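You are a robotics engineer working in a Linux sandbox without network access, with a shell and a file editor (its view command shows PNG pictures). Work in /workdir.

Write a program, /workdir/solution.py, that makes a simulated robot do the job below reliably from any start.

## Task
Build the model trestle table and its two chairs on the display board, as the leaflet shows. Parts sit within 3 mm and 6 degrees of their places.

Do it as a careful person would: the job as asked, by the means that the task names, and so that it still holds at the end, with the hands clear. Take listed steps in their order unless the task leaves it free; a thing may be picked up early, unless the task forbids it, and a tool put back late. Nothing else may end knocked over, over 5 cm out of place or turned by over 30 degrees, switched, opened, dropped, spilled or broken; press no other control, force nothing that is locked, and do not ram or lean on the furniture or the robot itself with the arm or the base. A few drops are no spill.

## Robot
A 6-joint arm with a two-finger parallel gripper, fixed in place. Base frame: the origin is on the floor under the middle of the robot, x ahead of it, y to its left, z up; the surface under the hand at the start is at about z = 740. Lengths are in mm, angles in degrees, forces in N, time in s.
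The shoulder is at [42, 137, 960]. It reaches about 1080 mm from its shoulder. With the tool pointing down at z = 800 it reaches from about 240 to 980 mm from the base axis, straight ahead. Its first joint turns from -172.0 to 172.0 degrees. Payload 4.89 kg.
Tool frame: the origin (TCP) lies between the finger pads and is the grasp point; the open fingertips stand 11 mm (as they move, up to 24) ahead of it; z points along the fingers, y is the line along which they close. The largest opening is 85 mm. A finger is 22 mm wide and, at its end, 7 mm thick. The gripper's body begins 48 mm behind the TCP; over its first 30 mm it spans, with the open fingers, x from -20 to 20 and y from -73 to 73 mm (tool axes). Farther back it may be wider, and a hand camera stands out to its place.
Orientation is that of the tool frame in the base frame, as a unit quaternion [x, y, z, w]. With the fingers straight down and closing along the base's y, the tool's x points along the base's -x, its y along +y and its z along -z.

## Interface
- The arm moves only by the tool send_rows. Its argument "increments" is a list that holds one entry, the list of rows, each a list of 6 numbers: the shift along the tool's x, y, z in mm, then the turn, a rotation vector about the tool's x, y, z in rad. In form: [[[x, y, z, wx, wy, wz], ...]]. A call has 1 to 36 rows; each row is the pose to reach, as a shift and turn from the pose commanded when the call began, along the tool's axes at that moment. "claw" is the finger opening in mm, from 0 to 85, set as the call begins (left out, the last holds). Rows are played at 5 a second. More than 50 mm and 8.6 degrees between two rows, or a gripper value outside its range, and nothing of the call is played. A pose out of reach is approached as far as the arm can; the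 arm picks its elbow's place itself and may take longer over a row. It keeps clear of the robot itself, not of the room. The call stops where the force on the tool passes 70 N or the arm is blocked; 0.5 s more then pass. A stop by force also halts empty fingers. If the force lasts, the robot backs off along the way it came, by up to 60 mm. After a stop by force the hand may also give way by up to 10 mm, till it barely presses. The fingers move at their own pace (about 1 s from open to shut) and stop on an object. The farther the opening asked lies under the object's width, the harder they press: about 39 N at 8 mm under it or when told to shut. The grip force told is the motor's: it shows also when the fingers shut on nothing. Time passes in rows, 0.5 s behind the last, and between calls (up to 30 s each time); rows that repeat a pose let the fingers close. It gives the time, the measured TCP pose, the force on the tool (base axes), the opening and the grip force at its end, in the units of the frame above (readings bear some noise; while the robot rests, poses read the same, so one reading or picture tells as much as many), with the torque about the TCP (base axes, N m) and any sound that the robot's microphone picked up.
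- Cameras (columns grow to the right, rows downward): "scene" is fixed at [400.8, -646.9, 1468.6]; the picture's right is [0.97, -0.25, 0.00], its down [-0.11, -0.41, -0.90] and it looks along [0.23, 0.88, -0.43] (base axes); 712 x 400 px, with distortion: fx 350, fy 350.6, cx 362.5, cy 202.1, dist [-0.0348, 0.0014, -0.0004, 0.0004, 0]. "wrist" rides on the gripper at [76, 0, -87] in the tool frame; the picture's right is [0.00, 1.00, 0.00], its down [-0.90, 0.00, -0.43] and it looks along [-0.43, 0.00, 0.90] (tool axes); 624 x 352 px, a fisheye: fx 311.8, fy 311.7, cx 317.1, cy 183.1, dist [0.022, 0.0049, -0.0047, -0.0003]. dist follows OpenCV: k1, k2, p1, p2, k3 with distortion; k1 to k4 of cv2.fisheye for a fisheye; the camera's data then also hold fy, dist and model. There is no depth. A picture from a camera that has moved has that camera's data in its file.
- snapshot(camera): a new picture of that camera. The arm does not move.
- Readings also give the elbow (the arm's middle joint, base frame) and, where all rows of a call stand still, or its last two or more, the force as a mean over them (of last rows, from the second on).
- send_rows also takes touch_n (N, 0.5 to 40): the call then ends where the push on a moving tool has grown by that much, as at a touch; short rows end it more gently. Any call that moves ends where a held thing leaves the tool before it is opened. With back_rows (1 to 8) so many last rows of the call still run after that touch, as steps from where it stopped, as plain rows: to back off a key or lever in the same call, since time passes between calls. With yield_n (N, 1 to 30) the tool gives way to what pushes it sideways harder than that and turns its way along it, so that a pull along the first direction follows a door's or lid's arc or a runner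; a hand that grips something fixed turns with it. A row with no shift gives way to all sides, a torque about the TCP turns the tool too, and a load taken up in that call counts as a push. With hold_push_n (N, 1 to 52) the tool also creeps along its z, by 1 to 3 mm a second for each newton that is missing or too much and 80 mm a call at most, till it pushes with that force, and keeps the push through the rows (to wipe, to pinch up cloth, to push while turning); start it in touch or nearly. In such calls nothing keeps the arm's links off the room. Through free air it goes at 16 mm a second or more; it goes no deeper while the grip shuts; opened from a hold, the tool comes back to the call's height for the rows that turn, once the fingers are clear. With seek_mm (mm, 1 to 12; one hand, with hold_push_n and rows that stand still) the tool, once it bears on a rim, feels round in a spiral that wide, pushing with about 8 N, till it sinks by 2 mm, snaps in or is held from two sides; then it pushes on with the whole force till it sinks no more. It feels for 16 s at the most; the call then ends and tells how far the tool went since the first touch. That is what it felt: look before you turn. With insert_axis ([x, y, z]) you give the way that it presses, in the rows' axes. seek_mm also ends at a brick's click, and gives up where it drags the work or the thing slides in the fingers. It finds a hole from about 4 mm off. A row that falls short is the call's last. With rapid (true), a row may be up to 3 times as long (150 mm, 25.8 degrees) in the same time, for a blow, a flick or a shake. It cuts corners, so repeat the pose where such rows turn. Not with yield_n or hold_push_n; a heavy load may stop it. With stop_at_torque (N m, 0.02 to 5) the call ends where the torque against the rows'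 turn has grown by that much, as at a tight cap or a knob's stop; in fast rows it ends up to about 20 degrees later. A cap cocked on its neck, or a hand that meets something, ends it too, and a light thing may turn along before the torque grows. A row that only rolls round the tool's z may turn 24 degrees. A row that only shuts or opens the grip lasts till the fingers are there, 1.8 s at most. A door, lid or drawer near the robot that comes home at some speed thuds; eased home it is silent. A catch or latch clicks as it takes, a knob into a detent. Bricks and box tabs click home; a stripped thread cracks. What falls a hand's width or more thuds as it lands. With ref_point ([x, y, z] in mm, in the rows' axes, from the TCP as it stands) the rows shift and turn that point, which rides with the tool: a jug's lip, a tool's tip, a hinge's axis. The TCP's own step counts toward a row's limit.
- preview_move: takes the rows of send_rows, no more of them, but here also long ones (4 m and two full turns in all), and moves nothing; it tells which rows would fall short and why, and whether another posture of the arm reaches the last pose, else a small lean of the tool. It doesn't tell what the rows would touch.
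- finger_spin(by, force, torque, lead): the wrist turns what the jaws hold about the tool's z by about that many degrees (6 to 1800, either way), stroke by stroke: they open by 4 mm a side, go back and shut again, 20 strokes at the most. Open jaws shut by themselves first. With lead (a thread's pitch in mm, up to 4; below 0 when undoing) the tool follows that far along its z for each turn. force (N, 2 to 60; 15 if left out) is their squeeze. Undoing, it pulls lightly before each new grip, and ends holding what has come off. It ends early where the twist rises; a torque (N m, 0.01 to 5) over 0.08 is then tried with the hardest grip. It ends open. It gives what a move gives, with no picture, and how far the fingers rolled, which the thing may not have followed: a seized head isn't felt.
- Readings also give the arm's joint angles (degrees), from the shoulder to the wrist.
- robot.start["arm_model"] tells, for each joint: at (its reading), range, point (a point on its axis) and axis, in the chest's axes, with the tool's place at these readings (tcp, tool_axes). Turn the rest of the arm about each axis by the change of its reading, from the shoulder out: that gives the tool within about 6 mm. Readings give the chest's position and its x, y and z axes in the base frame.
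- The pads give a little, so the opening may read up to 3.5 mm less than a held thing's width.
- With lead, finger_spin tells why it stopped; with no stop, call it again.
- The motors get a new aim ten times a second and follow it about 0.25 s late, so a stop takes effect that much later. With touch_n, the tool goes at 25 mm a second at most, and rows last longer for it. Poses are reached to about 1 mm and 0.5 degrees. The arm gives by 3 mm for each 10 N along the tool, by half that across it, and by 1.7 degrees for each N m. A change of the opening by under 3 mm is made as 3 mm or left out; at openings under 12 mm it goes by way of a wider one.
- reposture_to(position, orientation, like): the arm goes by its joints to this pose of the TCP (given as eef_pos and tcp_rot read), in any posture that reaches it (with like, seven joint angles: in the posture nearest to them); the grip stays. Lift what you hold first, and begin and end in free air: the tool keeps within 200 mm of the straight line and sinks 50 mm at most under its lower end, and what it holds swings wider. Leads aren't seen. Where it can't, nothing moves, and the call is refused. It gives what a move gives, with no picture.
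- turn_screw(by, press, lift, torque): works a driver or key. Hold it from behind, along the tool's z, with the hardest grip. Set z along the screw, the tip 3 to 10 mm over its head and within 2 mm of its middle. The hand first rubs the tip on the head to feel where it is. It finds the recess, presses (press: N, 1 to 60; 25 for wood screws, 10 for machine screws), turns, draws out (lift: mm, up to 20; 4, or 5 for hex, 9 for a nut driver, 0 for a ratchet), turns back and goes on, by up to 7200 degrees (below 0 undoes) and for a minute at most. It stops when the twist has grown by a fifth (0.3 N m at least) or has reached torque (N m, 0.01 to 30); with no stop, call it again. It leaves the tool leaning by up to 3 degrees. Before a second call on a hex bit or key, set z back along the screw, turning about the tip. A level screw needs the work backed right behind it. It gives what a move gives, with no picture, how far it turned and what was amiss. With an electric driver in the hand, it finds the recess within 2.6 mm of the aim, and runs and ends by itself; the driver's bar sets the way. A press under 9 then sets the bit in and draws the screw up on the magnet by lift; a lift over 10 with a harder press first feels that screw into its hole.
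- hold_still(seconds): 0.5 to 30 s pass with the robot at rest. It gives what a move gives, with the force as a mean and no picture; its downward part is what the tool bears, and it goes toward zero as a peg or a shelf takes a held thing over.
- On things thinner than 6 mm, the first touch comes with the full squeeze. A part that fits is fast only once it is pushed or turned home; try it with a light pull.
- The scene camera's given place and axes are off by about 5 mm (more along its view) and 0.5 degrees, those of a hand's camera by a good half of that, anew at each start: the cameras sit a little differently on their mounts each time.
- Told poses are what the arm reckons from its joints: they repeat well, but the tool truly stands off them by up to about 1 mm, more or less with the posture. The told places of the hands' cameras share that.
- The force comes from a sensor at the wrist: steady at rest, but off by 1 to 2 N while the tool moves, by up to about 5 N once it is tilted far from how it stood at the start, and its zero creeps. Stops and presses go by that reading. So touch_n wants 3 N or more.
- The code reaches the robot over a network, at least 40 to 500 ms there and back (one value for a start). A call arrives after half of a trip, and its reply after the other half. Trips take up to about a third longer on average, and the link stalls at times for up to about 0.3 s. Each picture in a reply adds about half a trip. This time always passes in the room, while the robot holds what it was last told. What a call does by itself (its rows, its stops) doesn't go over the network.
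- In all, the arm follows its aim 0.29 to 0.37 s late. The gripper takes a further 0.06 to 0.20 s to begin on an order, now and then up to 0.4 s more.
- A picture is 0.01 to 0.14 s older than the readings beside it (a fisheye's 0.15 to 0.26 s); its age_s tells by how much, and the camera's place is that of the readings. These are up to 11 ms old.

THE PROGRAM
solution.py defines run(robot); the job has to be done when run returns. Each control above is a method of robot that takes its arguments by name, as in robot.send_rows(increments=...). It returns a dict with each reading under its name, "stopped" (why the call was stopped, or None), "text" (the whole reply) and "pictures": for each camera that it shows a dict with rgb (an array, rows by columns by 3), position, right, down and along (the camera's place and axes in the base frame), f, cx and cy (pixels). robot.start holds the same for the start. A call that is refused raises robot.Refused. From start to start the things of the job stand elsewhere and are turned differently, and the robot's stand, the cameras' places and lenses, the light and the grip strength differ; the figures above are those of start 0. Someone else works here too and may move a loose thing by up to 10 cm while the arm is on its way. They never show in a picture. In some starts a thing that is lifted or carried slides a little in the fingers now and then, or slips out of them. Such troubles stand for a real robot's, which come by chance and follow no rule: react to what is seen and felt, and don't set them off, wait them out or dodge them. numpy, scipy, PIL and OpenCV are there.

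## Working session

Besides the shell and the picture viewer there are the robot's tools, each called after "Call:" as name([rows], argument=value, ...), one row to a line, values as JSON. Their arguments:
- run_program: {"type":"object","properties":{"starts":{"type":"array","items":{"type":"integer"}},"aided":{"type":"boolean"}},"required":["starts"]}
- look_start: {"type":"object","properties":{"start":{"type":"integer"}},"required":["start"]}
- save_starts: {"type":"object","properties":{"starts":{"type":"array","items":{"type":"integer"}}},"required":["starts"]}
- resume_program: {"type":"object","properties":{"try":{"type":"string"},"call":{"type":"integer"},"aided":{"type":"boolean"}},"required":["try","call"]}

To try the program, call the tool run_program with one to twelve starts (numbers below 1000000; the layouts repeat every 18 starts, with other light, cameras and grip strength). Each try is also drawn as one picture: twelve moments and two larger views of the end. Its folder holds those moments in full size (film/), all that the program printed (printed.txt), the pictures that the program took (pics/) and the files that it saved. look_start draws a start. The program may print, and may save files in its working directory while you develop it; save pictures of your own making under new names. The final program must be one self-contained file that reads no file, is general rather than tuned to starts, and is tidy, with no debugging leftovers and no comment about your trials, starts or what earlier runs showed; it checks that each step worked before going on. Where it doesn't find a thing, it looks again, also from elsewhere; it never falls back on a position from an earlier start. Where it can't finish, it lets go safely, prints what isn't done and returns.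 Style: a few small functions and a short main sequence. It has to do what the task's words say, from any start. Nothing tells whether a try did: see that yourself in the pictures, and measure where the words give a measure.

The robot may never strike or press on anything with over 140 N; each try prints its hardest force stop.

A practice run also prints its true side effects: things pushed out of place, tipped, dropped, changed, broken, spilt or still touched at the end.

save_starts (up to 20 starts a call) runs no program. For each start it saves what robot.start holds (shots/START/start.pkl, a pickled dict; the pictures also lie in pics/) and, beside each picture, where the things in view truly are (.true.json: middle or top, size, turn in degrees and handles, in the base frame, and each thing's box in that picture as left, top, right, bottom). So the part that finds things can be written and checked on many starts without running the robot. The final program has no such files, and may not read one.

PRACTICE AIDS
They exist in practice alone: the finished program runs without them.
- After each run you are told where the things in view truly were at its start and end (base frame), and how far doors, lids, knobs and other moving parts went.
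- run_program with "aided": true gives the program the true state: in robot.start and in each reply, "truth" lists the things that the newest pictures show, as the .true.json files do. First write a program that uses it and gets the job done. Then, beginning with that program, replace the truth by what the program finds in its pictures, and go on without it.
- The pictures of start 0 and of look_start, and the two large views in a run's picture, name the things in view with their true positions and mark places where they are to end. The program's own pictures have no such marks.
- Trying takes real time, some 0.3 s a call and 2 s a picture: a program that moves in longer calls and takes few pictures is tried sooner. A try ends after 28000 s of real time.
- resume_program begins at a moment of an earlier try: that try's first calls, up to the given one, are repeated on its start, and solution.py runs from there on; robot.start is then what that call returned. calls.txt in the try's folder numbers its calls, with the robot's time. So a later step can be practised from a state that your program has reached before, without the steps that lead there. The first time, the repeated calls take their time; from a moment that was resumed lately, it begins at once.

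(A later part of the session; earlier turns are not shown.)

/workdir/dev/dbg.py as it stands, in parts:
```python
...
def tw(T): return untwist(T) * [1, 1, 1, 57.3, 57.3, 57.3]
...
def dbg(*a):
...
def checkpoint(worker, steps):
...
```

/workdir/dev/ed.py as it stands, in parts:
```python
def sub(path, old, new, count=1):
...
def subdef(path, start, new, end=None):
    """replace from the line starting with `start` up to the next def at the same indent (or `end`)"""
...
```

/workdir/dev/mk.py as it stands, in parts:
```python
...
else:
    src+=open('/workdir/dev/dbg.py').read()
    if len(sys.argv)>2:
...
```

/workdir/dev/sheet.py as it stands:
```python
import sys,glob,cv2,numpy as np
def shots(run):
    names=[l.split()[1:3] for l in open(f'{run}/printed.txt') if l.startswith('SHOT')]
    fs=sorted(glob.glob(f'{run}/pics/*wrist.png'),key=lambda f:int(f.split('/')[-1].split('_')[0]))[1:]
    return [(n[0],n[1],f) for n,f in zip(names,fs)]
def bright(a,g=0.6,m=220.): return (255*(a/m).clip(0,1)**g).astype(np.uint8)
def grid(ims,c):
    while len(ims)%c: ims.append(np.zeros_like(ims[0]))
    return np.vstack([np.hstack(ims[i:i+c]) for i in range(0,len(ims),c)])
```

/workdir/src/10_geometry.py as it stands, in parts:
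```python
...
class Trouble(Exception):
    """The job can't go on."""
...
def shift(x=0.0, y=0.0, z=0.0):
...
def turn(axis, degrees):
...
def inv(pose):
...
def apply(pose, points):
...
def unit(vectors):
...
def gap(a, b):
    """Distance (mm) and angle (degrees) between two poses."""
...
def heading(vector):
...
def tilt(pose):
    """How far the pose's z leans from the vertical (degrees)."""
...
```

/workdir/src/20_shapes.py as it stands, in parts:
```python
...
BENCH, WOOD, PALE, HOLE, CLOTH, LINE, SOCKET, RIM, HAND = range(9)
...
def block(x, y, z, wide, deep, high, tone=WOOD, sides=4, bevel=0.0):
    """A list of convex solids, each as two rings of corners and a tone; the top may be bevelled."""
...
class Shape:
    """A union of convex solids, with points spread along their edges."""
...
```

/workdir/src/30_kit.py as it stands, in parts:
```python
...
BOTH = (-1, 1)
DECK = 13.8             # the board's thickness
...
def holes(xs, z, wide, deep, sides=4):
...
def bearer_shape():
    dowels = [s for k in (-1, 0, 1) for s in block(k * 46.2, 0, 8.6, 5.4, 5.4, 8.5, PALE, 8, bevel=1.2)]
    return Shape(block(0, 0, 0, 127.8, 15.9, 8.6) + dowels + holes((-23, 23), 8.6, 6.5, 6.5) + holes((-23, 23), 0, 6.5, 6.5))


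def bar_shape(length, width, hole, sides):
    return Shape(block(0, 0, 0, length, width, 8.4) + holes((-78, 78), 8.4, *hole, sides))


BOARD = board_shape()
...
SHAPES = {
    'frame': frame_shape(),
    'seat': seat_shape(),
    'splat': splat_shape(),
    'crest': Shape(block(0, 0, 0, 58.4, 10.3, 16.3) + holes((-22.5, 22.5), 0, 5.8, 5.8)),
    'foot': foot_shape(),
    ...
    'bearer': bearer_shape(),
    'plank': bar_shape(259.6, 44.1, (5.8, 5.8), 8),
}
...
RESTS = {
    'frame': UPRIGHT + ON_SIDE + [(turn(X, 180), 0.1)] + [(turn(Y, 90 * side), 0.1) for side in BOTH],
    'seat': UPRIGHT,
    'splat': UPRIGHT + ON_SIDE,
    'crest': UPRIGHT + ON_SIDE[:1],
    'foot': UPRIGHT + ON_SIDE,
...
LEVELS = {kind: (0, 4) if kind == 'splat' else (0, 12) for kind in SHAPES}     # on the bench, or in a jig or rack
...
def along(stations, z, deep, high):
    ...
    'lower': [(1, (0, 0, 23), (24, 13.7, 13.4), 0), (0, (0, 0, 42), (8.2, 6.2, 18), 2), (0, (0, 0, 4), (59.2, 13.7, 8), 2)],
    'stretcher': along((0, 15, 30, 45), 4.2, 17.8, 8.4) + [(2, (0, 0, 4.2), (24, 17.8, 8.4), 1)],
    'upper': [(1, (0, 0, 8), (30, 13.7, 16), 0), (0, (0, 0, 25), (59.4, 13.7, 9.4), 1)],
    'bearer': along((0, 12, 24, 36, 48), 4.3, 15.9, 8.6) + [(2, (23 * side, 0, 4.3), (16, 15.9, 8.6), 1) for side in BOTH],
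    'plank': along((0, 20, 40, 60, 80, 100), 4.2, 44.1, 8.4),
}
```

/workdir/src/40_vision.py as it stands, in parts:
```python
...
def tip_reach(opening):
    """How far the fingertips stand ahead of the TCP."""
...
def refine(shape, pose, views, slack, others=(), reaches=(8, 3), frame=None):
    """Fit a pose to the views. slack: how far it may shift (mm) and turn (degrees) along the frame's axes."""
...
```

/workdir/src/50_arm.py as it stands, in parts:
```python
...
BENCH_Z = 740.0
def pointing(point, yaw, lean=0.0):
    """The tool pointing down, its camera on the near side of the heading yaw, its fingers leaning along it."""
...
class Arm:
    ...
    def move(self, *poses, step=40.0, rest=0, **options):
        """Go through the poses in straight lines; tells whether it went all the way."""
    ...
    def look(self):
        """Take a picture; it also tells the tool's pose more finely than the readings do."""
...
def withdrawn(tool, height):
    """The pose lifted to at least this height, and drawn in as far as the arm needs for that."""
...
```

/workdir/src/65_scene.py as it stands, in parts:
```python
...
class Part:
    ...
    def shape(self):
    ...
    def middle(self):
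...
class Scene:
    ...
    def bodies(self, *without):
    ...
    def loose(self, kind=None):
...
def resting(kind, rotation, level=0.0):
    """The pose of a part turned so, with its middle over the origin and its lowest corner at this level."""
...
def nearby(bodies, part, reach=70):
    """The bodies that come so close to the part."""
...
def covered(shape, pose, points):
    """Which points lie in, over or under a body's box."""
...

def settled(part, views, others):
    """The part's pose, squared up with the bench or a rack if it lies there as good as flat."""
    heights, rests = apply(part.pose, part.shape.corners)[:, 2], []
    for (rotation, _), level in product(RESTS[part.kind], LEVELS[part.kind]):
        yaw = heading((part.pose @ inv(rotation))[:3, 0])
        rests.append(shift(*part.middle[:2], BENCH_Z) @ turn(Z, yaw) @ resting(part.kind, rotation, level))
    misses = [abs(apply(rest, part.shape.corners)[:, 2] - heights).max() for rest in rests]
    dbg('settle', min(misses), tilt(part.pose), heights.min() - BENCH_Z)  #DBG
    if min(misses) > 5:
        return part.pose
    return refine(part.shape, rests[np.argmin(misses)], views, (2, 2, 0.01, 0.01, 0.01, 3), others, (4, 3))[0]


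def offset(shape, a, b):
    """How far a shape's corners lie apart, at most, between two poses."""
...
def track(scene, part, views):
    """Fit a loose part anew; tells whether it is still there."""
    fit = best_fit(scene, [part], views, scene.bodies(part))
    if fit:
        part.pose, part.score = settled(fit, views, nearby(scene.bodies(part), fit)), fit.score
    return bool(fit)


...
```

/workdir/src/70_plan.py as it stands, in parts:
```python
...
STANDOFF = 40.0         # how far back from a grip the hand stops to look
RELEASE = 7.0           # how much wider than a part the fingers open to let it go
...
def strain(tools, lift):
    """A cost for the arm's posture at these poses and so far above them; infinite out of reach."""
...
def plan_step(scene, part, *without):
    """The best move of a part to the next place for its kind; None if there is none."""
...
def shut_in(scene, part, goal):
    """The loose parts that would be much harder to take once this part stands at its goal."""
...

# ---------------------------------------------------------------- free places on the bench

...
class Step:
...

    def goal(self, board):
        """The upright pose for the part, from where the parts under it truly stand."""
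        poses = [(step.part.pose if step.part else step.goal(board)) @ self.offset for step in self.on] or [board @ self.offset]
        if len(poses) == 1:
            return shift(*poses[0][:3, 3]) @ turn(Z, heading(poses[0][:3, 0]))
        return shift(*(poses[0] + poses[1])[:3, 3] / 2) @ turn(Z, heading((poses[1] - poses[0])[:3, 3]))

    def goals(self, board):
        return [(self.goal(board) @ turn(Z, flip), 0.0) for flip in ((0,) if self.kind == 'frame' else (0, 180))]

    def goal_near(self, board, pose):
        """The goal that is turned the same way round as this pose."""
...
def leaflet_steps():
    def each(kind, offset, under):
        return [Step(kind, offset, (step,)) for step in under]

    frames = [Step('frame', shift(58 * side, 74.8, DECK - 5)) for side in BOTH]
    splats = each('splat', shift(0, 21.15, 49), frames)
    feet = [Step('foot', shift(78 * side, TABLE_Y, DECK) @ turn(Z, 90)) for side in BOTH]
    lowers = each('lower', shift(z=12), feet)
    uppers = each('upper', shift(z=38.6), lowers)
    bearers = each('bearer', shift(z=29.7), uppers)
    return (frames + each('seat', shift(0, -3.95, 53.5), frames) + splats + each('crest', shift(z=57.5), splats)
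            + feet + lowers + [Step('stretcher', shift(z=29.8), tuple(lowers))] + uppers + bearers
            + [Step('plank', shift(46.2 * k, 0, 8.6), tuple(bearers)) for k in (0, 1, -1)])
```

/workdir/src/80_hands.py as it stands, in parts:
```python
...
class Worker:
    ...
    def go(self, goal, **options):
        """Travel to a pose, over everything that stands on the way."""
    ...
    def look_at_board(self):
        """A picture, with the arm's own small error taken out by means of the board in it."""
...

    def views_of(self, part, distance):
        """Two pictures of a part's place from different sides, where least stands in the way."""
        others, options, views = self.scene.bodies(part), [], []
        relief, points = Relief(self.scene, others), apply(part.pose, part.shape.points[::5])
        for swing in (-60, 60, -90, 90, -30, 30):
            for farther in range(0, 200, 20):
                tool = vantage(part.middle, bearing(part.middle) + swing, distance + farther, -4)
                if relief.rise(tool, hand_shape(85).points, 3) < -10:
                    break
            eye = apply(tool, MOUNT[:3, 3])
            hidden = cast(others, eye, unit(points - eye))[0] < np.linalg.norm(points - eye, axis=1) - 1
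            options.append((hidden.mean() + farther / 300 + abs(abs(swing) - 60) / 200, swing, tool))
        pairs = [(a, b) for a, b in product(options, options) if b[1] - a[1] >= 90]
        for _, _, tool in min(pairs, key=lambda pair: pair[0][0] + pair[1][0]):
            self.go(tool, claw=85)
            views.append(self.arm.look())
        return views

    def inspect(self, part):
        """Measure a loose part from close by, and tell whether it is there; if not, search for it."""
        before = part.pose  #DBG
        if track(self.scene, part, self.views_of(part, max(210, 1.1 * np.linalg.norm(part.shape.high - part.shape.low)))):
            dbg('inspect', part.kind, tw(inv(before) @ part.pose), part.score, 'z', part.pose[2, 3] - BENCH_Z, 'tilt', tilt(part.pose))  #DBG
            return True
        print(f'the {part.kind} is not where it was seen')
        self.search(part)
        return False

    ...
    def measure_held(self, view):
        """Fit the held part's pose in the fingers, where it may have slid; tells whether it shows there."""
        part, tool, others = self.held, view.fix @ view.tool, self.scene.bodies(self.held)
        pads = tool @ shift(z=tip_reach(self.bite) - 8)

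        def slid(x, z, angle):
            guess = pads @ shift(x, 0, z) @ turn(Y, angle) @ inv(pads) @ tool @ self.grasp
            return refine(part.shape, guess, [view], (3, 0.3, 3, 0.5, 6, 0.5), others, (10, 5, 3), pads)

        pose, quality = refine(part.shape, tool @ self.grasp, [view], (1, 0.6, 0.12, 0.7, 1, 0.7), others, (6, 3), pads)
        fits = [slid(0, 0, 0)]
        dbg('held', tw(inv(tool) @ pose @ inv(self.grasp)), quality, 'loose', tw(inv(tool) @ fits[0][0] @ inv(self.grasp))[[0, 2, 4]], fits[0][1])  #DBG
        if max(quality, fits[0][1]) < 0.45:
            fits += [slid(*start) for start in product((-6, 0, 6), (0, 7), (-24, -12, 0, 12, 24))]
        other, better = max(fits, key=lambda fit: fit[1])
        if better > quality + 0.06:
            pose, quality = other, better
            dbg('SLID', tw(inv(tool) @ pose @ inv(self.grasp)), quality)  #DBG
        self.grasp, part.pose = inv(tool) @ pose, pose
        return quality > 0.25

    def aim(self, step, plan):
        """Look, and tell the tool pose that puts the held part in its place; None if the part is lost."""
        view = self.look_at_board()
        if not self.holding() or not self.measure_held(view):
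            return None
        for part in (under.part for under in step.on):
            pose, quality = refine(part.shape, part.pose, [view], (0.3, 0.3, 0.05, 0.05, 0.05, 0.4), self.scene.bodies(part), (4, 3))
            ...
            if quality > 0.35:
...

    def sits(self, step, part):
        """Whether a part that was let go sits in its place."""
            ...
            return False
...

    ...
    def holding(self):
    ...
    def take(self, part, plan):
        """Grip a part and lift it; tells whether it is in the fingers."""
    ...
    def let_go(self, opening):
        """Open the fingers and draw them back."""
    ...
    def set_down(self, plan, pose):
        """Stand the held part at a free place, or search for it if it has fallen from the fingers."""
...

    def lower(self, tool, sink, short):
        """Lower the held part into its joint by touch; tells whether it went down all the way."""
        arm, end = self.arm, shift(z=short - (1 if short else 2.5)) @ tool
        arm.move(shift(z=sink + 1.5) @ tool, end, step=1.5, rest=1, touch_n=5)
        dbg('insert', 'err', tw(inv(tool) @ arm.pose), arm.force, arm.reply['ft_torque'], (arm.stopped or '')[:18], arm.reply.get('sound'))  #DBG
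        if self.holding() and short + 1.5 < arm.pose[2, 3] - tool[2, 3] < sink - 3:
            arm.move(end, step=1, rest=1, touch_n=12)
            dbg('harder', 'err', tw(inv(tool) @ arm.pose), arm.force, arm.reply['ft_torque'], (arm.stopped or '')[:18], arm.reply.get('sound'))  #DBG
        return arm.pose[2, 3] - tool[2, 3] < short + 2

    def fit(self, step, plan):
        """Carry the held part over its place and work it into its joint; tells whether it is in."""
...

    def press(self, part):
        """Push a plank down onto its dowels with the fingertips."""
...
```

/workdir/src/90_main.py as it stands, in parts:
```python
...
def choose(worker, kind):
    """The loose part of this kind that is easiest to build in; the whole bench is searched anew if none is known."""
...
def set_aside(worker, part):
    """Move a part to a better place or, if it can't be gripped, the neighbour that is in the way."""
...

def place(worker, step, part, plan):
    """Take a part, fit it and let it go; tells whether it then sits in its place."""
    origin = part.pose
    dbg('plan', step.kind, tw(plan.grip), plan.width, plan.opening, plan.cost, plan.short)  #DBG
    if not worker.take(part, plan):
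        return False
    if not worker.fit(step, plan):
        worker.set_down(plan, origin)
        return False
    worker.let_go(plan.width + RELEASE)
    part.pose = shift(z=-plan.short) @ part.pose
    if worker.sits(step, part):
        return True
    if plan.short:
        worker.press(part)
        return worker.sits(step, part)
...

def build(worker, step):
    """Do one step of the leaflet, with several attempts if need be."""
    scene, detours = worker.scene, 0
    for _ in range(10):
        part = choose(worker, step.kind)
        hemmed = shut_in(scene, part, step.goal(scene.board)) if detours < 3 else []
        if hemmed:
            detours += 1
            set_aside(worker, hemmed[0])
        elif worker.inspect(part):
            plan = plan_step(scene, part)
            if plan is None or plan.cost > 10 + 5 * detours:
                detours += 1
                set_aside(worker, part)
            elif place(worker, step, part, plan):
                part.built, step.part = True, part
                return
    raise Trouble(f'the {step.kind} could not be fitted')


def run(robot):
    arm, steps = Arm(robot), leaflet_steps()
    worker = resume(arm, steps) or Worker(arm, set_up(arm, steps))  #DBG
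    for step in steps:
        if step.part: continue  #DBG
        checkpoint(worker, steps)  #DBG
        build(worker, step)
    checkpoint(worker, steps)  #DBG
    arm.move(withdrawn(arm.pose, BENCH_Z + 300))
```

View /workdir/start0/pics/000_scene.png

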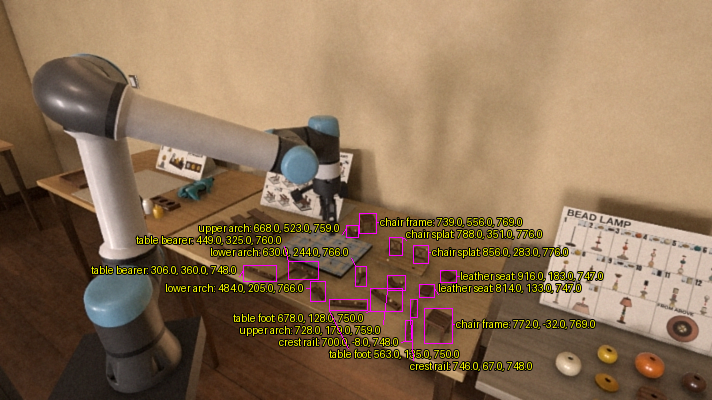

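```bash
cd /workdir && python dev/sp.py 014_start13 400 402 405 412 414 416
```

```text
(no output)
```

View /tmp/o.png

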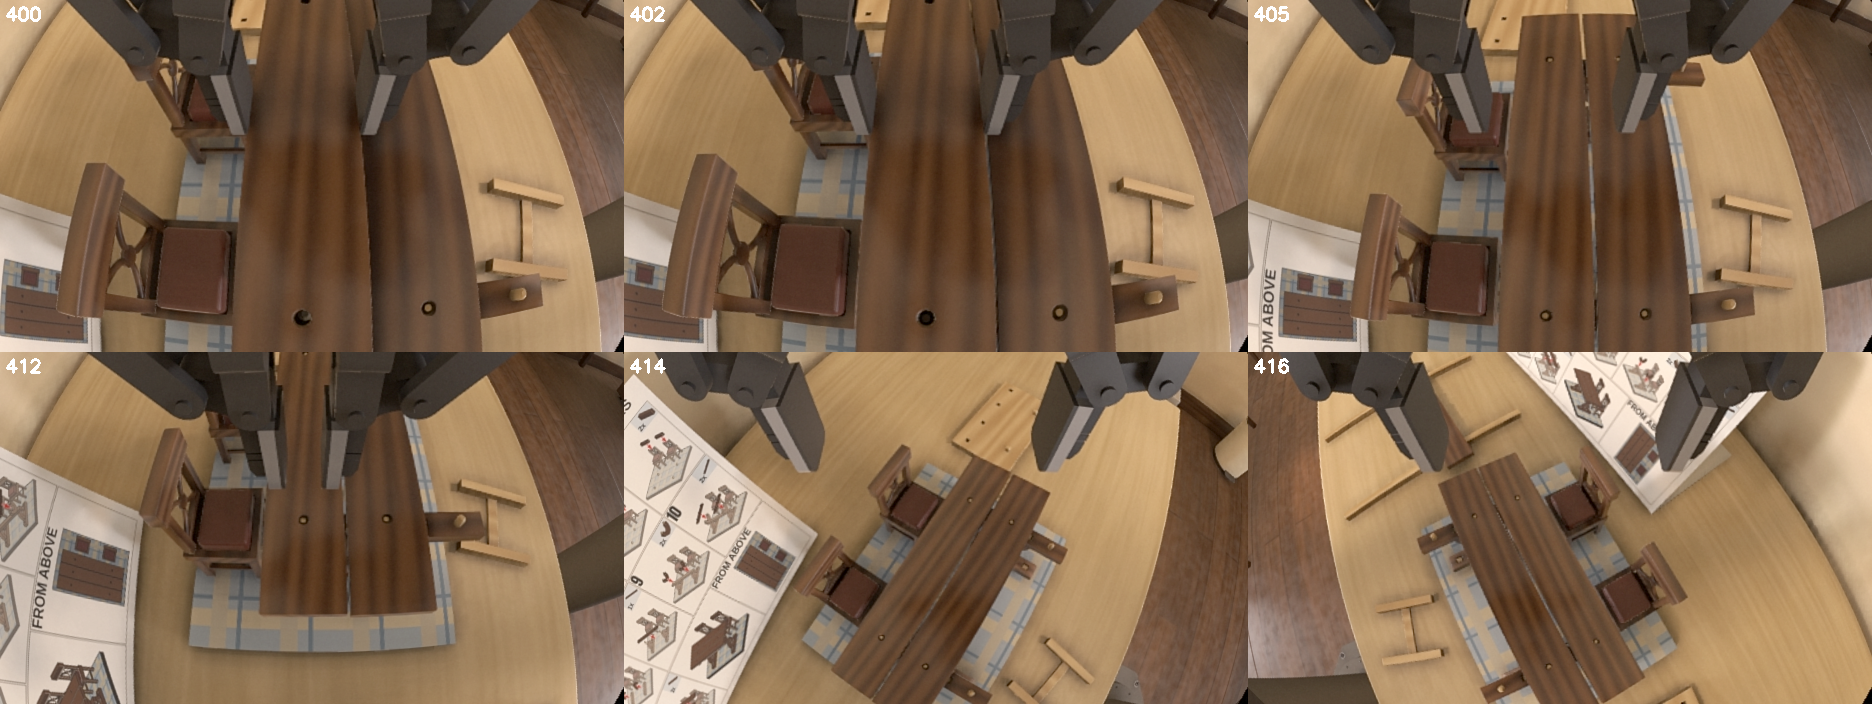

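```bash
cd /workdir && cat > /tmp/e.py <<'EOF'
import sys; sys.path.insert(0,'/workdir/dev')
from ed import *
sub('30_kit.py', """    dowels = [s for k in (-1, 0, 1) for s in block(k * 46.2, 0, 8.6, 5.4, 5.4, 8.5, PALE, 8, bevel=1.2)]
    return Shape(block(0, 0, 0, 127.8, 15.9, 8.6) + dowels + holes((-23, 23), 8.6, 6.5, 6.5) + holes((-23, 23), 0, 6.5, 6.5))""",
"""    dowels = [s for k in (-1, 0, 1) for s in block(k * 46.2, 0, 8.9, 5.4, 5.4, 8.2, PALE, 8, bevel=1.2)]
    return Shape(block(0, 0, 0, 127.8, 15.9, 8.9) + dowels + holes((-23, 23), 8.9, 6.5, 6.5) + holes((-23, 23), 0, 6.5, 6.5))""")
sub('30_kit.py', "Shape(block(0, 0, 0, length, width, 8.4) + holes((-78, 78), 8.4, *hole, sides))", "Shape(block(0, 0, 0, length, width, 8.9) + holes((-78, 78), 8.9, *hole, sides))")
sub('30_kit.py', "bar_shape(259.6, 44.1,", "bar_shape(260, 44.4,")
sub('30_kit.py', "along((0, 15, 30, 45), 4.2, 17.8, 8.4) + [(2, (0, 0, 4.2), (24, 17.8, 8.4), 1)]", "along((0, 15, 30, 45), 4.45, 17.8, 8.9) + [(2, (0, 0, 4.45), (24, 17.8, 8.9), 1)]")
sub('30_kit.py', "along((0, 12, 24, 36, 48), 4.3, 15.9, 8.6) + [(2, (23 * side, 0, 4.3), (16, 15.9, 8.6), 1) for side in BOTH]", "along((0, 12, 24, 36, 48), 4.45, 15.9, 8.9) + [(2, (23 * side, 0, 4.45), (16, 15.9, 8.9), 1) for side in BOTH]")
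sub('30_kit.py', "4.2, 44.1, 8.4)", "4.45, 44.4, 8.9)")
sub('70_plan.py', "shift(z=38.6)", "shift(z=38.8)")
sub('70_plan.py', "shift(46.2 * k, 0, 8.6)", "shift(46.2 * k, 0, 8.9)")
subdef('70_plan.py', "def goal(self, board):", '''    def goal(self, board):
        """The pose for the part, from where the parts under it truly stand."""
        poses = [(step.part.pose if step.part else step.goal(board)) @ self.offset for step in self.on] or [board @ self.offset]
        if len(poses) == 1:
            return shift(*poses[0][:3, 3]) @ turn(Z, heading(poses[0][:3, 0]))
        goal, length = (poses[0] + poses[1]) / 2, unit((poses[1] - poses[0])[:3, 3])
        width = unit(np.cross(goal[:3, 2], length))
        goal[:3, :3] = np.transpose([length, width, np.cross(length, width)])
        return goal
''')
sub('70_plan.py', '''# ---------------------------------------------------------------- free places''', '''def in_the_way(scene, step):
    """The loose parts that lie on a step's place."""
    goal = step.goal(scene.board)
    return [part for part in scene.loose() if covered(SHAPES[step.kind], goal, apply(part.pose, part.shape.points)).any()]


# ---------------------------------------------------------------- free places''')

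subdef('65_scene.py', "def settled(part, views, others):", '''def settled(scene, part, views):
    """The part's pose, squared up with the bench, the board or a rack if it lies there as good as flat."""
    heights, rests = apply(part.pose, part.shape.corners)[:, 2], []
    levels = (DECK,) if covered(BOARD, scene.board, part.middle) else LEVELS[part.kind]
    for (rotation, _), level in product(RESTS[part.kind], levels):
        yaw = heading((part.pose @ inv(rotation))[:3, 0])
        rests.append(shift(*part.middle[:2], BENCH_Z) @ turn(Z, yaw) @ resting(part.kind, rotation, level))
    misses = [abs(apply(rest, part.shape.corners)[:, 2] - heights).max() for rest in rests]
    dbg('settle', min(misses), tilt(part.pose), heights.min() - BENCH_Z)  #DBG
    if min(misses) > 5:
        return part.pose
    others = nearby(scene.bodies(part), part)
    return refine(part.shape, rests[np.argmin(misses)], views, (2, 2, 0.01, 0.01, 0.01, 3), others, (4, 3))[0]
''')
sub('65_scene.py', "        part.pose, part.score = settled(fit, views, nearby(scene.bodies(part), fit)), fit.score\n",
 "        part.pose, part.score = fit.pose, fit.score\n        part.pose = settled(scene, part, views)\n")

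sub('80_hands.py', "            views.append(self.arm.look())\n        return views", "            views.append(self.look_at_board() if covered(BOARD, self.scene.board, part.middle) else self.arm.look())\n        return views")
sub('80_hands.py', "        if better > quality + 0.06:", "        if better > quality + (0.06 if offset(part.shape, pose, other) > 2 else 0.15):")
subdef('80_hands.py', "def aim(self, step, plan):", '''    def follow(self, step, views):
        """Fit the parts that a step builds on; the bearers rock on their trestles, and the planks with them."""
        scene = self.scene
        for part in (under.part for under in step.on):
            rock = 2.0 if part.kind == 'bearer' else 0.05
            pose, quality = refine(part.shape, part.pose, views, (0.3, 0.3, 0.05 + rock / 10, 0.05, rock, 0.4),
                                   scene.bodies(part), (4, 3), part.pose @ shift(z=-16 * rock))
            dbg('under', part.kind, tw(inv(part.pose) @ pose), quality, 'tilt', tilt(pose))  #DBG
            if quality > 0.35:
                part.pose = pose
        for plank in (other for other in scene.steps if other.kind == 'plank' and other.part):
            plank.part.pose = plank.goal_near(scene.board, plank.part.pose)

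    def aim(self, step, plan):
        """Look, and tell the tool pose that puts the held part in its place; None if the part is lost."""
        view = self.look_at_board()
        if not self.holding() or not self.measure_held(view):
            return None
        self.follow(step, [view])
        return inv(view.fix) @ step.goal_near(self.scene.board, plan.goal) @ inv(self.grasp)
''')
subdef('80_hands.py', "def sits(self, step, part):", '''    def sits(self, step, part, views, short=0.0):
        """Whether a part that was let go sits in its place, or on its dowels no more than short above it."""
        self.follow(step, views)
        part.pose, quality = refine(part.shape, part.pose, views, np.array([0.7, 0.7, 0.7, 1, 1, 1]) * len(views),
                                    self.scene.bodies(part), (6, 3))
        goal = step.goal_near(self.scene.board, part.pose)
        dbg('verify', tw(inv(goal) @ part.pose), quality, 'offset', offset(part.shape, goal, part.pose))  #DBG
        distance, angle = gap(goal, part.pose)
        if quality < 0.25 or distance > 2 + short or angle > 4 or offset(part.shape, goal, part.pose) > 3.5 + short:
            return False
        part.pose = shift(*part.pose[:2, 3], goal[2, 3]) @ turn(Z, heading(part.pose[:3, 0]))
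        return True
''')
subdef('80_hands.py', "def lower(self, tool, sink, short):", '''    def lower(self, tool, sink, short):
        """Lower the held part into its joint by touch; tells whether it went down all the way."""
        arm, up = self.arm, (tool @ self.grasp)[:3, 2]
        end = shift(*up * (short - (1 if short else 2.5))) @ tool
        arm.move(shift(*up * (sink + 1.5)) @ tool, end, step=1.5, rest=1, touch_n=5)
        dbg('insert', 'err', tw(inv(tool) @ arm.pose), arm.force, arm.reply['ft_torque'], (arm.stopped or '')[:18], arm.reply.get('sound'))  #DBG
        if self.holding() and short + 1.5 < arm.pose[2, 3] - tool[2, 3] < sink - 3:
            arm.move(end, step=1, rest=1, touch_n=12)
            dbg('harder', 'err', tw(inv(tool) @ arm.pose), arm.force, arm.reply['ft_torque'], (arm.stopped or '')[:18], arm.reply.get('sound'))  #DBG
        return arm.pose[2, 3] - tool[2, 3] < short + 2
''')
subdef('80_hands.py', "def press(self, part):", '''    def press(self, bearer, force):
        """Push both outer planks down on a bearer, one with each fingertip; that also levels the table's top."""
        point, yaw = bearer.pose[:3, 3] + (2 * 8.9 + tip_reach(85)) * Z, heading(bearer.pose[:3, 1])
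        tool = min((pointing(point, yaw + turned) for turned in (0, 180)), key=lambda pose: strain(pose, 20))
        self.go(shift(z=12) @ tool, claw=85)
        self.arm.move(shift(z=-4) @ tool, step=1, rest=1, touch_n=force)
        dbg('pressed', tw(inv(tool) @ self.arm.pose), self.arm.width, self.arm.stopped)  #DBG
        self.arm.move(withdrawn(tool, tool[2, 3] + STANDOFF), step=10)
''')
subdef('90_main.py', "def place(worker, step, part, plan):", '''def place(worker, step, part, plan):
    """Take a part, fit it and let it go; tells whether it then sits in its place."""
    origin = part.pose
    dbg('plan', step.kind, tw(plan.grip), plan.width, plan.opening, plan.cost, plan.short)  #DBG
    if not worker.take(part, plan):
        return False
    if not worker.fit(step, plan):
        worker.set_down(plan, origin)
        return False
    worker.let_go(plan.width + RELEASE)
    part.pose = shift(z=-plan.short) @ part.pose
    if not plan.short and worker.sits(step, part, [worker.look_at_board()]):
        return True
    return worker.sits(step, part, worker.views_of(part), plan.short)
''')
subdef('90_main.py', "def build(worker, step):", '''def build(worker, step):
    """Do one step of the leaflet, with several attempts if need be."""
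    scene, detours = worker.scene, 0
    if len(step.on) == 2:
        worker.follow(step, worker.views_of(Part(step.kind, step.goal(scene.board))))
    for _ in range(10):
        blocking = in_the_way(scene, step)
        part = next((part for part in blocking if part.kind == step.kind), None) or choose(worker, step.kind)
        blocking = [other for other in blocking if other is not part]
        blocking += shut_in(scene, part, step.goal(scene.board)) if detours < 3 else []
        if blocking:
            detours += 1
            set_aside(worker, blocking[0])
        elif worker.inspect(part):
            plan = plan_step(scene, part)
            if plan is None or plan.cost > 10 + 5 * detours:
                detours += 1
                set_aside(worker, part)
            elif place(worker, step, part, plan):
                part.built, step.part = True, part
                return
    raise Trouble(f'the {step.kind} could not be fitted')


def seat_top(worker, planks):
    """Press the outer planks home, and check the table's top."""
    for force in (6, 12, 20):
        for bearer in planks[0].on:
            worker.press(bearer.part, force)
        views = worker.views_of(planks[0].part)
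        if all([worker.sits(step, step.part, views) for step in planks]) and tilt(planks[0].goal(worker.scene.board)) < 2:
            return
    raise Trouble("the table's top does not lie flat")
''')
sub('90_main.py', "    checkpoint(worker, steps)  #DBG\n    arm.move", "    checkpoint(worker, steps)  #DBG\n    seat_top(worker, steps[-3:])\n    arm.move")
sub('80_hands.py', "def views_of(self, part, distance):", "def views_of(self, part, distance=None):")
sub('80_hands.py', "        others, options, views = self.scene.bodies(part), [], []\n", "        distance = distance or max(210, 1.1 * np.linalg.norm(part.shape.high - part.shape.low))\n        others, options, views = self.scene.bodies(part), [], []\n")
sub('80_hands.py', "self.views_of(part, max(210, 1.1 * np.linalg.norm(part.shape.high - part.shape.low)))", "self.views_of(part)")
EOF
python /tmp/e.py && grep -n "settled" src/*.py dev/*.py && python dev/mk.py 013_start13 15
```

```text
src/65_scene.py:234:def settled(scene, part, views):
src/65_scene.py:259:        part.pose = settled(scene, part, views)
dev/t12.py:6:        p.pose=settled(p,nearest_views(views[7:],p.middle),nearby(sc.bodies(p),p))
resume at call 365
```

Call:
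resume_program(try="013_start13", call=365)

```text
start 13: the program crashed; ended at 1075 s after 106 calls; force stops 0; side effects: none; picture: runs/015_start13/film.png
truly, at the start (base frame, mm): table foot middle [632.0, 190.0, 750.0], turned 137.0 degrees; lower arch middle [601.0, 254.0, 766.0], turned 140.0 degrees; upper arch middle [716.0, 463.0, 759.0], turned -144.0 degrees; table bearer middle [340.0, 360.0, 760.0], turned 32.0 degrees; chair frame middle [865.0, 155.0, 769.0], turned 37.0 degrees; chair splat middle [730.0, 370.0, 776.0], turned -50.0 degrees; crest rail middle [615.0, 71.0, 748.0], turned -139.0 degrees; leather seat middle [745.0, 166.0, 747.0], turned 44.0 degrees; table foot middle [459.0, 263.0, 750.0], turned -51.0 degrees; lower arch middle [723.0, 74.0, 766.0], turned -130.0 degrees; upper arch middle [844.0, 371.0, 759.0], turned -149.0 degrees; table bearer middle [381.0, 385.0, 760.0], turned 32.0 degrees; chair frame middle [724.0, 543.0, 769.0], turned 126.0 degrees; chair splat middle [792.0, 297.0, 776.0], turned -50.0 degrees; crest rail middle [917.0, 115.0, 748.0], turned 71.0 degrees; leather seat middle [555.0, 197.0, 747.0], turned 139.0 degrees
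truly, at the end (base frame, mm): table bearer middle [430.0, 512.0, 843.0], turned -45.0 degrees; chair frame middle [519.0, 573.0, 777.0], turned -45.0 degrees; chair splat middle [535.0, 588.0, 830.0], turned -45.0 degrees; crest rail middle [535.0, 588.0, 864.0], turned -45.0 degrees; leather seat middle [598.0, 488.0, 809.0], turned -45.0 degrees; table bearer middle [541.0, 402.0, 843.0], turned -45.0 degrees; chair frame middle [601.0, 491.0, 777.0], turned -45.0 degrees; chair splat middle [616.0, 506.0, 830.0], turned -45.0 degrees; crest rail middle [616.0, 507.0, 864.0], turned 135.0 degrees; leather seat middle [517.0, 571.0, 809.0], turned 135.0 degrees; table plank middle [486.0, 457.0, 848.0], turned 135.0 degrees; table plank middle [453.0, 424.0, 848.0], turned 135.0 degrees; table plank middle [518.0, 489.0, 848.0], turned 135.0 degrees; display board middle [507.0, 479.0, 751.0], turned -45.0 degrees; short batten rest middle [360.0, 373.0, 746.0], turned -58.0 degrees; parts block middle [738.0, 314.0, 749.0], turned -50.0 degrees
0.    0.    0.01  0.  ] 0.01 tilt 3.06
[451] verify [ 0.46  1.59  1.45 -1.51 -0.15  0.24] 0.82 offset 3.4
[451] under bearer [-0. -0. -0.  0. -0.  0.] 0.02 tilt 3.36
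[451] under bearer [ 0.01 -0.    0.    0.    0.01  0.  ] 0.01 tilt 3.06
[451] verify [ 0.14  1.5  -3.29 -1.92  0.14  0.39] 0.83 offset 5.12
[453] pressed [ 0.36  0.52 -0.14  0.    0.    0.05] 85.7 None
[456] pressed [ 0.2   0.79 -0.24 -0.15 -0.06 -0.22] 85.7 None
[459] fix [-0.15 -0.22 -0.04  0.01 -0.01  0.03] 0.54
[461] fix [-0.12  0.   -0.01  0.   -0.01 -0.01] 0.48
[461] under bearer [-0.27 -0.02 -0.01  0.   -0.48  0.01] 0.25 tilt 2.89
[461] under bearer [ 0.13  0.04 -0.01 -0.    0.21 -0.05] 0.23 tilt 3.25
[461] verify [ 0.12 -0.17 -0.72 -1.97 -0.14  0.34] 0.8 offset 2.02
[461] under bearer [ 0.  0.  0. -0.  0. -0.] 0.01 tilt 3.36
[461] under bearer [-0.    0.   -0.   -0.   -0.01 -0.  ] 0.02 tilt 3.04
[461] verify [ 0.38  1.78  1.5  -1.39 -0.28  0.31] 0.81 offset 3.82
[461] under bearer [ 0.  0.  0. -0.  0. -0.] 0.01 tilt 3.36
[461] under bearer [-0.    0.   -0.   -0.   -0.01 -0.  ] 0.02 tilt 3.04
[461] verify [ 0.12  1.71 -3.43 -1.97  0.02  0.34] 0.83 offset 5.08
[463] pressed [ 0.01  0.93 -0.33  0.    0.    0.05] 85.7 None
[466] pressed [-0.08  0.28 -0.73  0.04  0.11 -0.22] 85.7 None
[469] fix [-0.11  0.17 -0.05 -0.01 -0.01  0.03] 0.56
[471] fix [-0.04 -0.04 -0.    0.   -0.    0.01] 0.52
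[471] under bearer [-0.17 -0.03 -0.01  0.   -0.31  0.03] 0.22 tilt 3.05
[471] under bearer [ 0.12  0.04 -0.01 -0.    0.19 -0.05] 0.23 tilt 3.24
[471] verify [ 0.23 -0.25 -0.64 -1.78 -0.    0.3 ] 0.78 offset 1.64
[471] under bearer [ 0.  0.  0. -0.  0. -0.] 0.04 tilt 3.37
[471] under bearer [ 0.01 -0.    0.    0.    0.02  0.  ] 0.03 tilt 3.07
[471] verify [ 0.49  1.66  1.59 -1.3  -0.16  0.29] 0.81 offset 3.57
[471] under bearer [ 0.  0.  0. -0.  0. -0.] 0.04 tilt 3.37
[471] under bearer [ 0.01 -0.    0.    0.    0.02  0.  ] 0.03 tilt 3.07
[471] verify [-0.21  1.55 -3.27 -1.89 -0.23  0.32] 0.8 offset 4.66
Traceback (most recent call last):
  File "solution.py", line 1547, in run
    seat_top(worker, steps[-3:])
    ~~~~~~~~^^^^^^^^^^^^^^^^^^^^
  File "solution.py", line 1536, in seat_top
    raise Trouble("the table's top does not lie flat")
<run_path>.Trouble: the table's top does not lie flat
```

```bash
cd /workdir && grep -v "fix \[" runs/015_start13/printed.txt | head -100 | cut -c1-170
```

```text
[365] === step 17 cpu 1
[369] under bearer [-0.29 -0.07 -0.01  0.   -0.38 -0.02] 0.74 tilt 0.57
[369] under bearer [-0.46 -0.2   0.04  0.   -0.48  0.05] 0.76 tilt 0.61
[373] settle 1.01 1.18 10.99
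[373] inspect plank [-0.23 -1.27 -1.12 -0.08 -0.1  -0.48] 0.58 z 12.0 tilt 0.0
[373] plan plank [  0.     0.    23.74 180.01  -0.     0.  ] 44.4 58.4 2.19 0.0
[375] pregrasp [-0.13 -1.05 -0.01  0.    0.    0.01] 0.62
[376] down [ 0.13 -0.26 -0.23 -0.29 -0.14 -0.33] [ 0.1 -0.3 -0.4] None
[377] grip 44.4 44.5 37.4 [-0.3 -0.6 -0.3]
[380] held [ 0.15  0.61  0.02 -0.08 -0.22  0.27] 0.76 loose [0.11 0.4  0.  ] 0.75
[380] under bearer [ 0.42 -0.34  0.01  0.01  0.51  0.03] 0.83 tilt 0.48
[380] under bearer [ 0.39 -0.06  0.05  0.    0.69  0.03] 0.48 tilt 0.13
[382] held [ 0.01  0.04  0.01 -0.    0.02 -0.02] 0.74 loose [0.01 0.29 0.18] 0.77
[382] under bearer [-0.08 -0.02  0.03  0.   -0.26  0.  ] 0.79 tilt 0.46
[382] under bearer [-0.05 -0.1   0.08  0.   -0.08 -0.  ] 0.48 tilt 0.09
[383] insert err [ 0.23  0.09 -4.29  0.04 -0.2  -0.11] [-0.5 -0.3 -0.5] [-0.02, -0.1, -0.02] stopped in row 10: None
[384] harder err [ 1.    0.31 -3.89  0.17  0.11 -0.11] [ 0.1 -0.3  0.3] [0.04, 0.03, -0.02] stopped in row 8:  None
[386] held [ 0.29  0.05  0.01 -0.   -1.36 -0.02] 0.5 loose [ 0.81  0.2  -3.03] 0.72
[386] SLID [ 0.81 -0.02  0.2   0.01 -3.03 -0.11] 0.72
[386] under bearer [ 0.06 -0.46  0.02  0.01 -0.02 -0.07] 0.79 tilt 0.45
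[386] under bearer [ 0.08 -0.06  0.05  0.    0.15  0.  ] 0.53 tilt 0.18
[387] insert err [-0.68  0.08  0.32  0.02 -0.12  0.2 ] [ 0.2 -0.1 -0.2] [0.03, 0.02, 0.0] stopped in row 12: None
[388] held [ 0.36 -0.   -0.   -0.01  0.03  0.01] 0.71 loose [ 0.49 -0.12 -0.04] 0.69
[388] under bearer [ 0.   -0.2   0.1   0.01 -0.11  0.01] 0.77 tilt 0.49
[388] under bearer [ 0.01 -0.02  0.02  0.    0.   -0.  ] 0.24 tilt 0.19
[388] in? 0.82
[391] under bearer [ 0.13 -0.02 -0.07  0.    0.06 -0.04] 0.76 tilt 0.46
[391] under bearer [ 0.06  0.02 -0.02 -0.   -0.02 -0.07] 0.64 tilt 0.17
[391] verify [-0.11 -0.12 -0.64  0.05  0.07 -0.23] 0.78 offset 1.06
[391] === step 18 cpu 4
[395] under bearer [-0.44  0.17 -0.05 -0.   -0.65 -0.1 ] 0.75 tilt 0.92
[395] under bearer [-0.26  0.31 -0.07 -0.01 -0.27  0.16] 0.72 tilt 0.16
[399] settle 1.31 0.86 10.69
[399] inspect plank [-0.26  0.83 -0.74 -0.22 -0.12 -0.01] 0.55 z 12.0 tilt 0.0
[399] plan plank [  0.     0.    27.74 180.01  -0.     0.  ] 44.4 58.4 6.36 4.24
[401] pregrasp [-0.12 -1.6  -0.    0.    0.   -0.  ] 0.59
[402] down [-0.01 -0.05  0.5   0.15  0.44  0.24] [ 0.1 -0.2 -0.4] None
[403] grip 44.4 44.5 40.2 [ 0.  -0.4  0.5]
[406] held [ 0.25  0.5  -0.01 -0.12 -0.04 -0.14] 0.65 loose [ 0.73 -1.53 -1.21] 0.59
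[406] under bearer [ 0.03 -0.14  0.02  0.    0.11  0.16] 0.79 tilt 0.82
[406] under bearer [-0. -0.  0. -0.  0. -0.] 0.0 tilt 0.16
[408] held [ 0.09  0.02 -0.01 -0.02  0.03  0.  ] 0.71 loose [ 0.17 -0.29 -0.06] 0.72
[408] under bearer [ 0.11 -0.11  0.04  0.    0.3   0.15] 0.74 tilt 0.59
[408] under bearer [-0. -0.  0. -0.  0. -0.] 0.0 tilt 0.16
[409] insert err [-0.18  0.15 -3.51  0.26 -0.22  0.1 ] [-0.1 -0.6 -1.2] [0.06, -0.03, -0.01]  None
[410] held [-0.05  0.   -0.01 -0.01  0.07 -0.03] 0.66 loose [ 0.07 -0.3  -0.04] 0.68
[410] under bearer [ 0.08 -0.04  0.03  0.    0.2   0.03] 0.74 tilt 0.48
[410] under bearer [-0. -0.  0. -0.  0. -0.] 0.0 tilt 0.16
[410] in? 0.72
[416] under bearer [ 1.53  0.26  0.05 -0.    2.81 -0.41] 0.75 tilt 2.64
[416] under bearer [ 1.21 -0.19  0.07  0.    2.3   0.31] 0.69 tilt 2.17
[416] verify [ 0.65  0.58 -1.03 -0.64 -0.08 -0.05] 0.81 offset 1.8
[416] === step 19 cpu 9
[420] under bearer [ 0.41 -0.02  0.02  0.    0.73  0.03] 0.71 tilt 3.36
[420] under bearer [ 0.46 -0.06  0.04  0.    0.88  0.11] 0.77 tilt 3.05
[424] settle 1.33 0.41 10.67
[424] inspect plank [-0.17  0.46 -0.3  -0.94 -0.32 -0.01] 0.58 z 12.0 tilt 0.0
[424] plan plank [  0.     0.    27.74 180.01  -0.     0.  ] 44.4 58.4 6.6 4.54
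[426] pregrasp [-0.4  -0.65 -0.01  0.    0.02  0.03] 0.63
[427] down [ 0.24 -0.86  0.88  0.22  0.3  -0.34] [-0.5 -0.3 -0.3] None
[428] grip 44.4 44.5 40.7 [-0.7  0.   0.5]
[431] held [ 0.19  0.71  0.01 -0.17 -0.26  0.18] 0.72 loose [ 0.58  2.7  -1.  ] 0.6
[431] under bearer [-0. -0.  0. -0.  0.  0.] 0.0 tilt 3.36
[431] under bearer [-0. -0.  0. -0.  0.  0.] 0.0 tilt 3.05
[433] held [ 0.06  0.02  0.   -0.02 -0.02 -0.02] 0.75 loose [0.05 0.2  0.1 ] 0.75
[433] under bearer [-0. -0.  0. -0.  0.  0.] 0.0 tilt 3.36
[433] under bearer [-0. -0.  0. -0.  0.  0.] 0.0 tilt 3.05
[434] insert err [ 0.36 -0.02 -4.43  0.25 -0.43 -0.17] [-1.9 -1.1  1.5] [-0.1, -0.03, -0.04]  None
[435] held [ 0.1  -0.    0.   -0.   -0.08 -0.01] 0.74 loose [ 0.29  0.03 -0.09] 0.74
[435] under bearer [-0. -0.  0. -0.  0.  0.] 0.0 tilt 3.36
[435] under bearer [-0. -0.  0. -0.  0.  0.] 0.0 tilt 3.05
[435] in? 1.38
[441] under bearer [-0. -0.  0. -0.  0.  0.] 0.0 tilt 3.36
[441] under bearer [-0. -0.  0. -0.  0.  0.] 0.0 tilt 3.05
[441] verify [ 0.1   1.2  -3.2  -1.46 -0.01  0.33] 0.81 offset 4.34
[441] === step 20 cpu 12
[443] pressed [ 0.31 -0.   -0.33  0.11 -0.04  0.2 ] 85.1 stopped in row 16: the force on the tool changed by as much as was asked; the commanded pose now lies on the row'
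[446] pressed [ 0.02  0.84 -0.94  0.    0.    0.14] 85.1 stopped in row 16: the force on the tool changed by as much as was asked; the commanded pose now lies on the row'
[451] under bearer [-0.02 -0.01 -0.    0.   -0.03  0.01] 0.06 tilt 3.34
[451] under bearer [-0.02  0.01 -0.   -0.   -0.03 -0.  ] 0.07 tilt 3.01
[451] verify [ 0.14 -0.28 -0.76 -1.8  -0.02  0.48] 0.77 offset 2.03
[451] under bearer [-0. -0. -0.  0. -0.  0.] 0.02 tilt 3.36
[451] under bearer [ 0.01 -0.    0.    0.    0.01  0.  ] 0.01 tilt 3.06
[451] verify [ 0.46  1.59  1.45 -1.51 -0.15  0.24] 0.82 offset 3.4
[451] under bearer [-0. -0. -0.  0. -0.  0.] 0.02 tilt 3.36
[451] under bearer [ 0.01 -0.    0.    0.    0.01  0.  ] 0.01 tilt 3.06
[451] verify [ 0.14  1.5  -3.29 -1.92  0.14  0.39] 0.83 offset 5.12
[453] pressed [ 0.36  0.52 -0.14  0.    0.    0.05] 85.7 None
[456] pressed [ 0.2   0.79 -0.24 -0.15 -0.06 -0.22] 85.7 None
[461] under bearer [-0.27 -0.02 -0.01  0.   -0.48  0.01] 0.25 tilt 2.89
[461] under bearer [ 0.13  0.04 -0.01 -0.    0.21 -0.05] 0.23 tilt 3.25
[461] verify [ 0.12 -0.17 -0.72 -1.97 -0.14  0.34] 0.8 offset 2.02
[461] under bearer [ 0.  0.  0. -0.  0. -0.] 0.01 tilt 3.36
[461] under bearer [-0.    0.   -0.   -0.   -0.01 -0.  ] 0.02 tilt 3.04
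[461] verify [ 0.38  1.78  1.5  -1.39 -0.28  0.31] 0.81 offset 3.82
[461] under bearer [ 0.  0.  0. -0.  0. -0.] 0.01 tilt 3.36
[461] under bearer [-0.    0.   -0.   -0.   -0.01 -0.  ] 0.02 tilt 3.04
[461] verify [ 0.12  1.71 -3.43 -1.97  0.02  0.34] 0.83 offset 5.08
[463] pressed [ 0.01  0.93 -0.33  0.    0.    0.05] 85.7 None
[466] pressed [-0.08  0.28 -0.73  0.04  0.11 -0.22] 85.7 None
```

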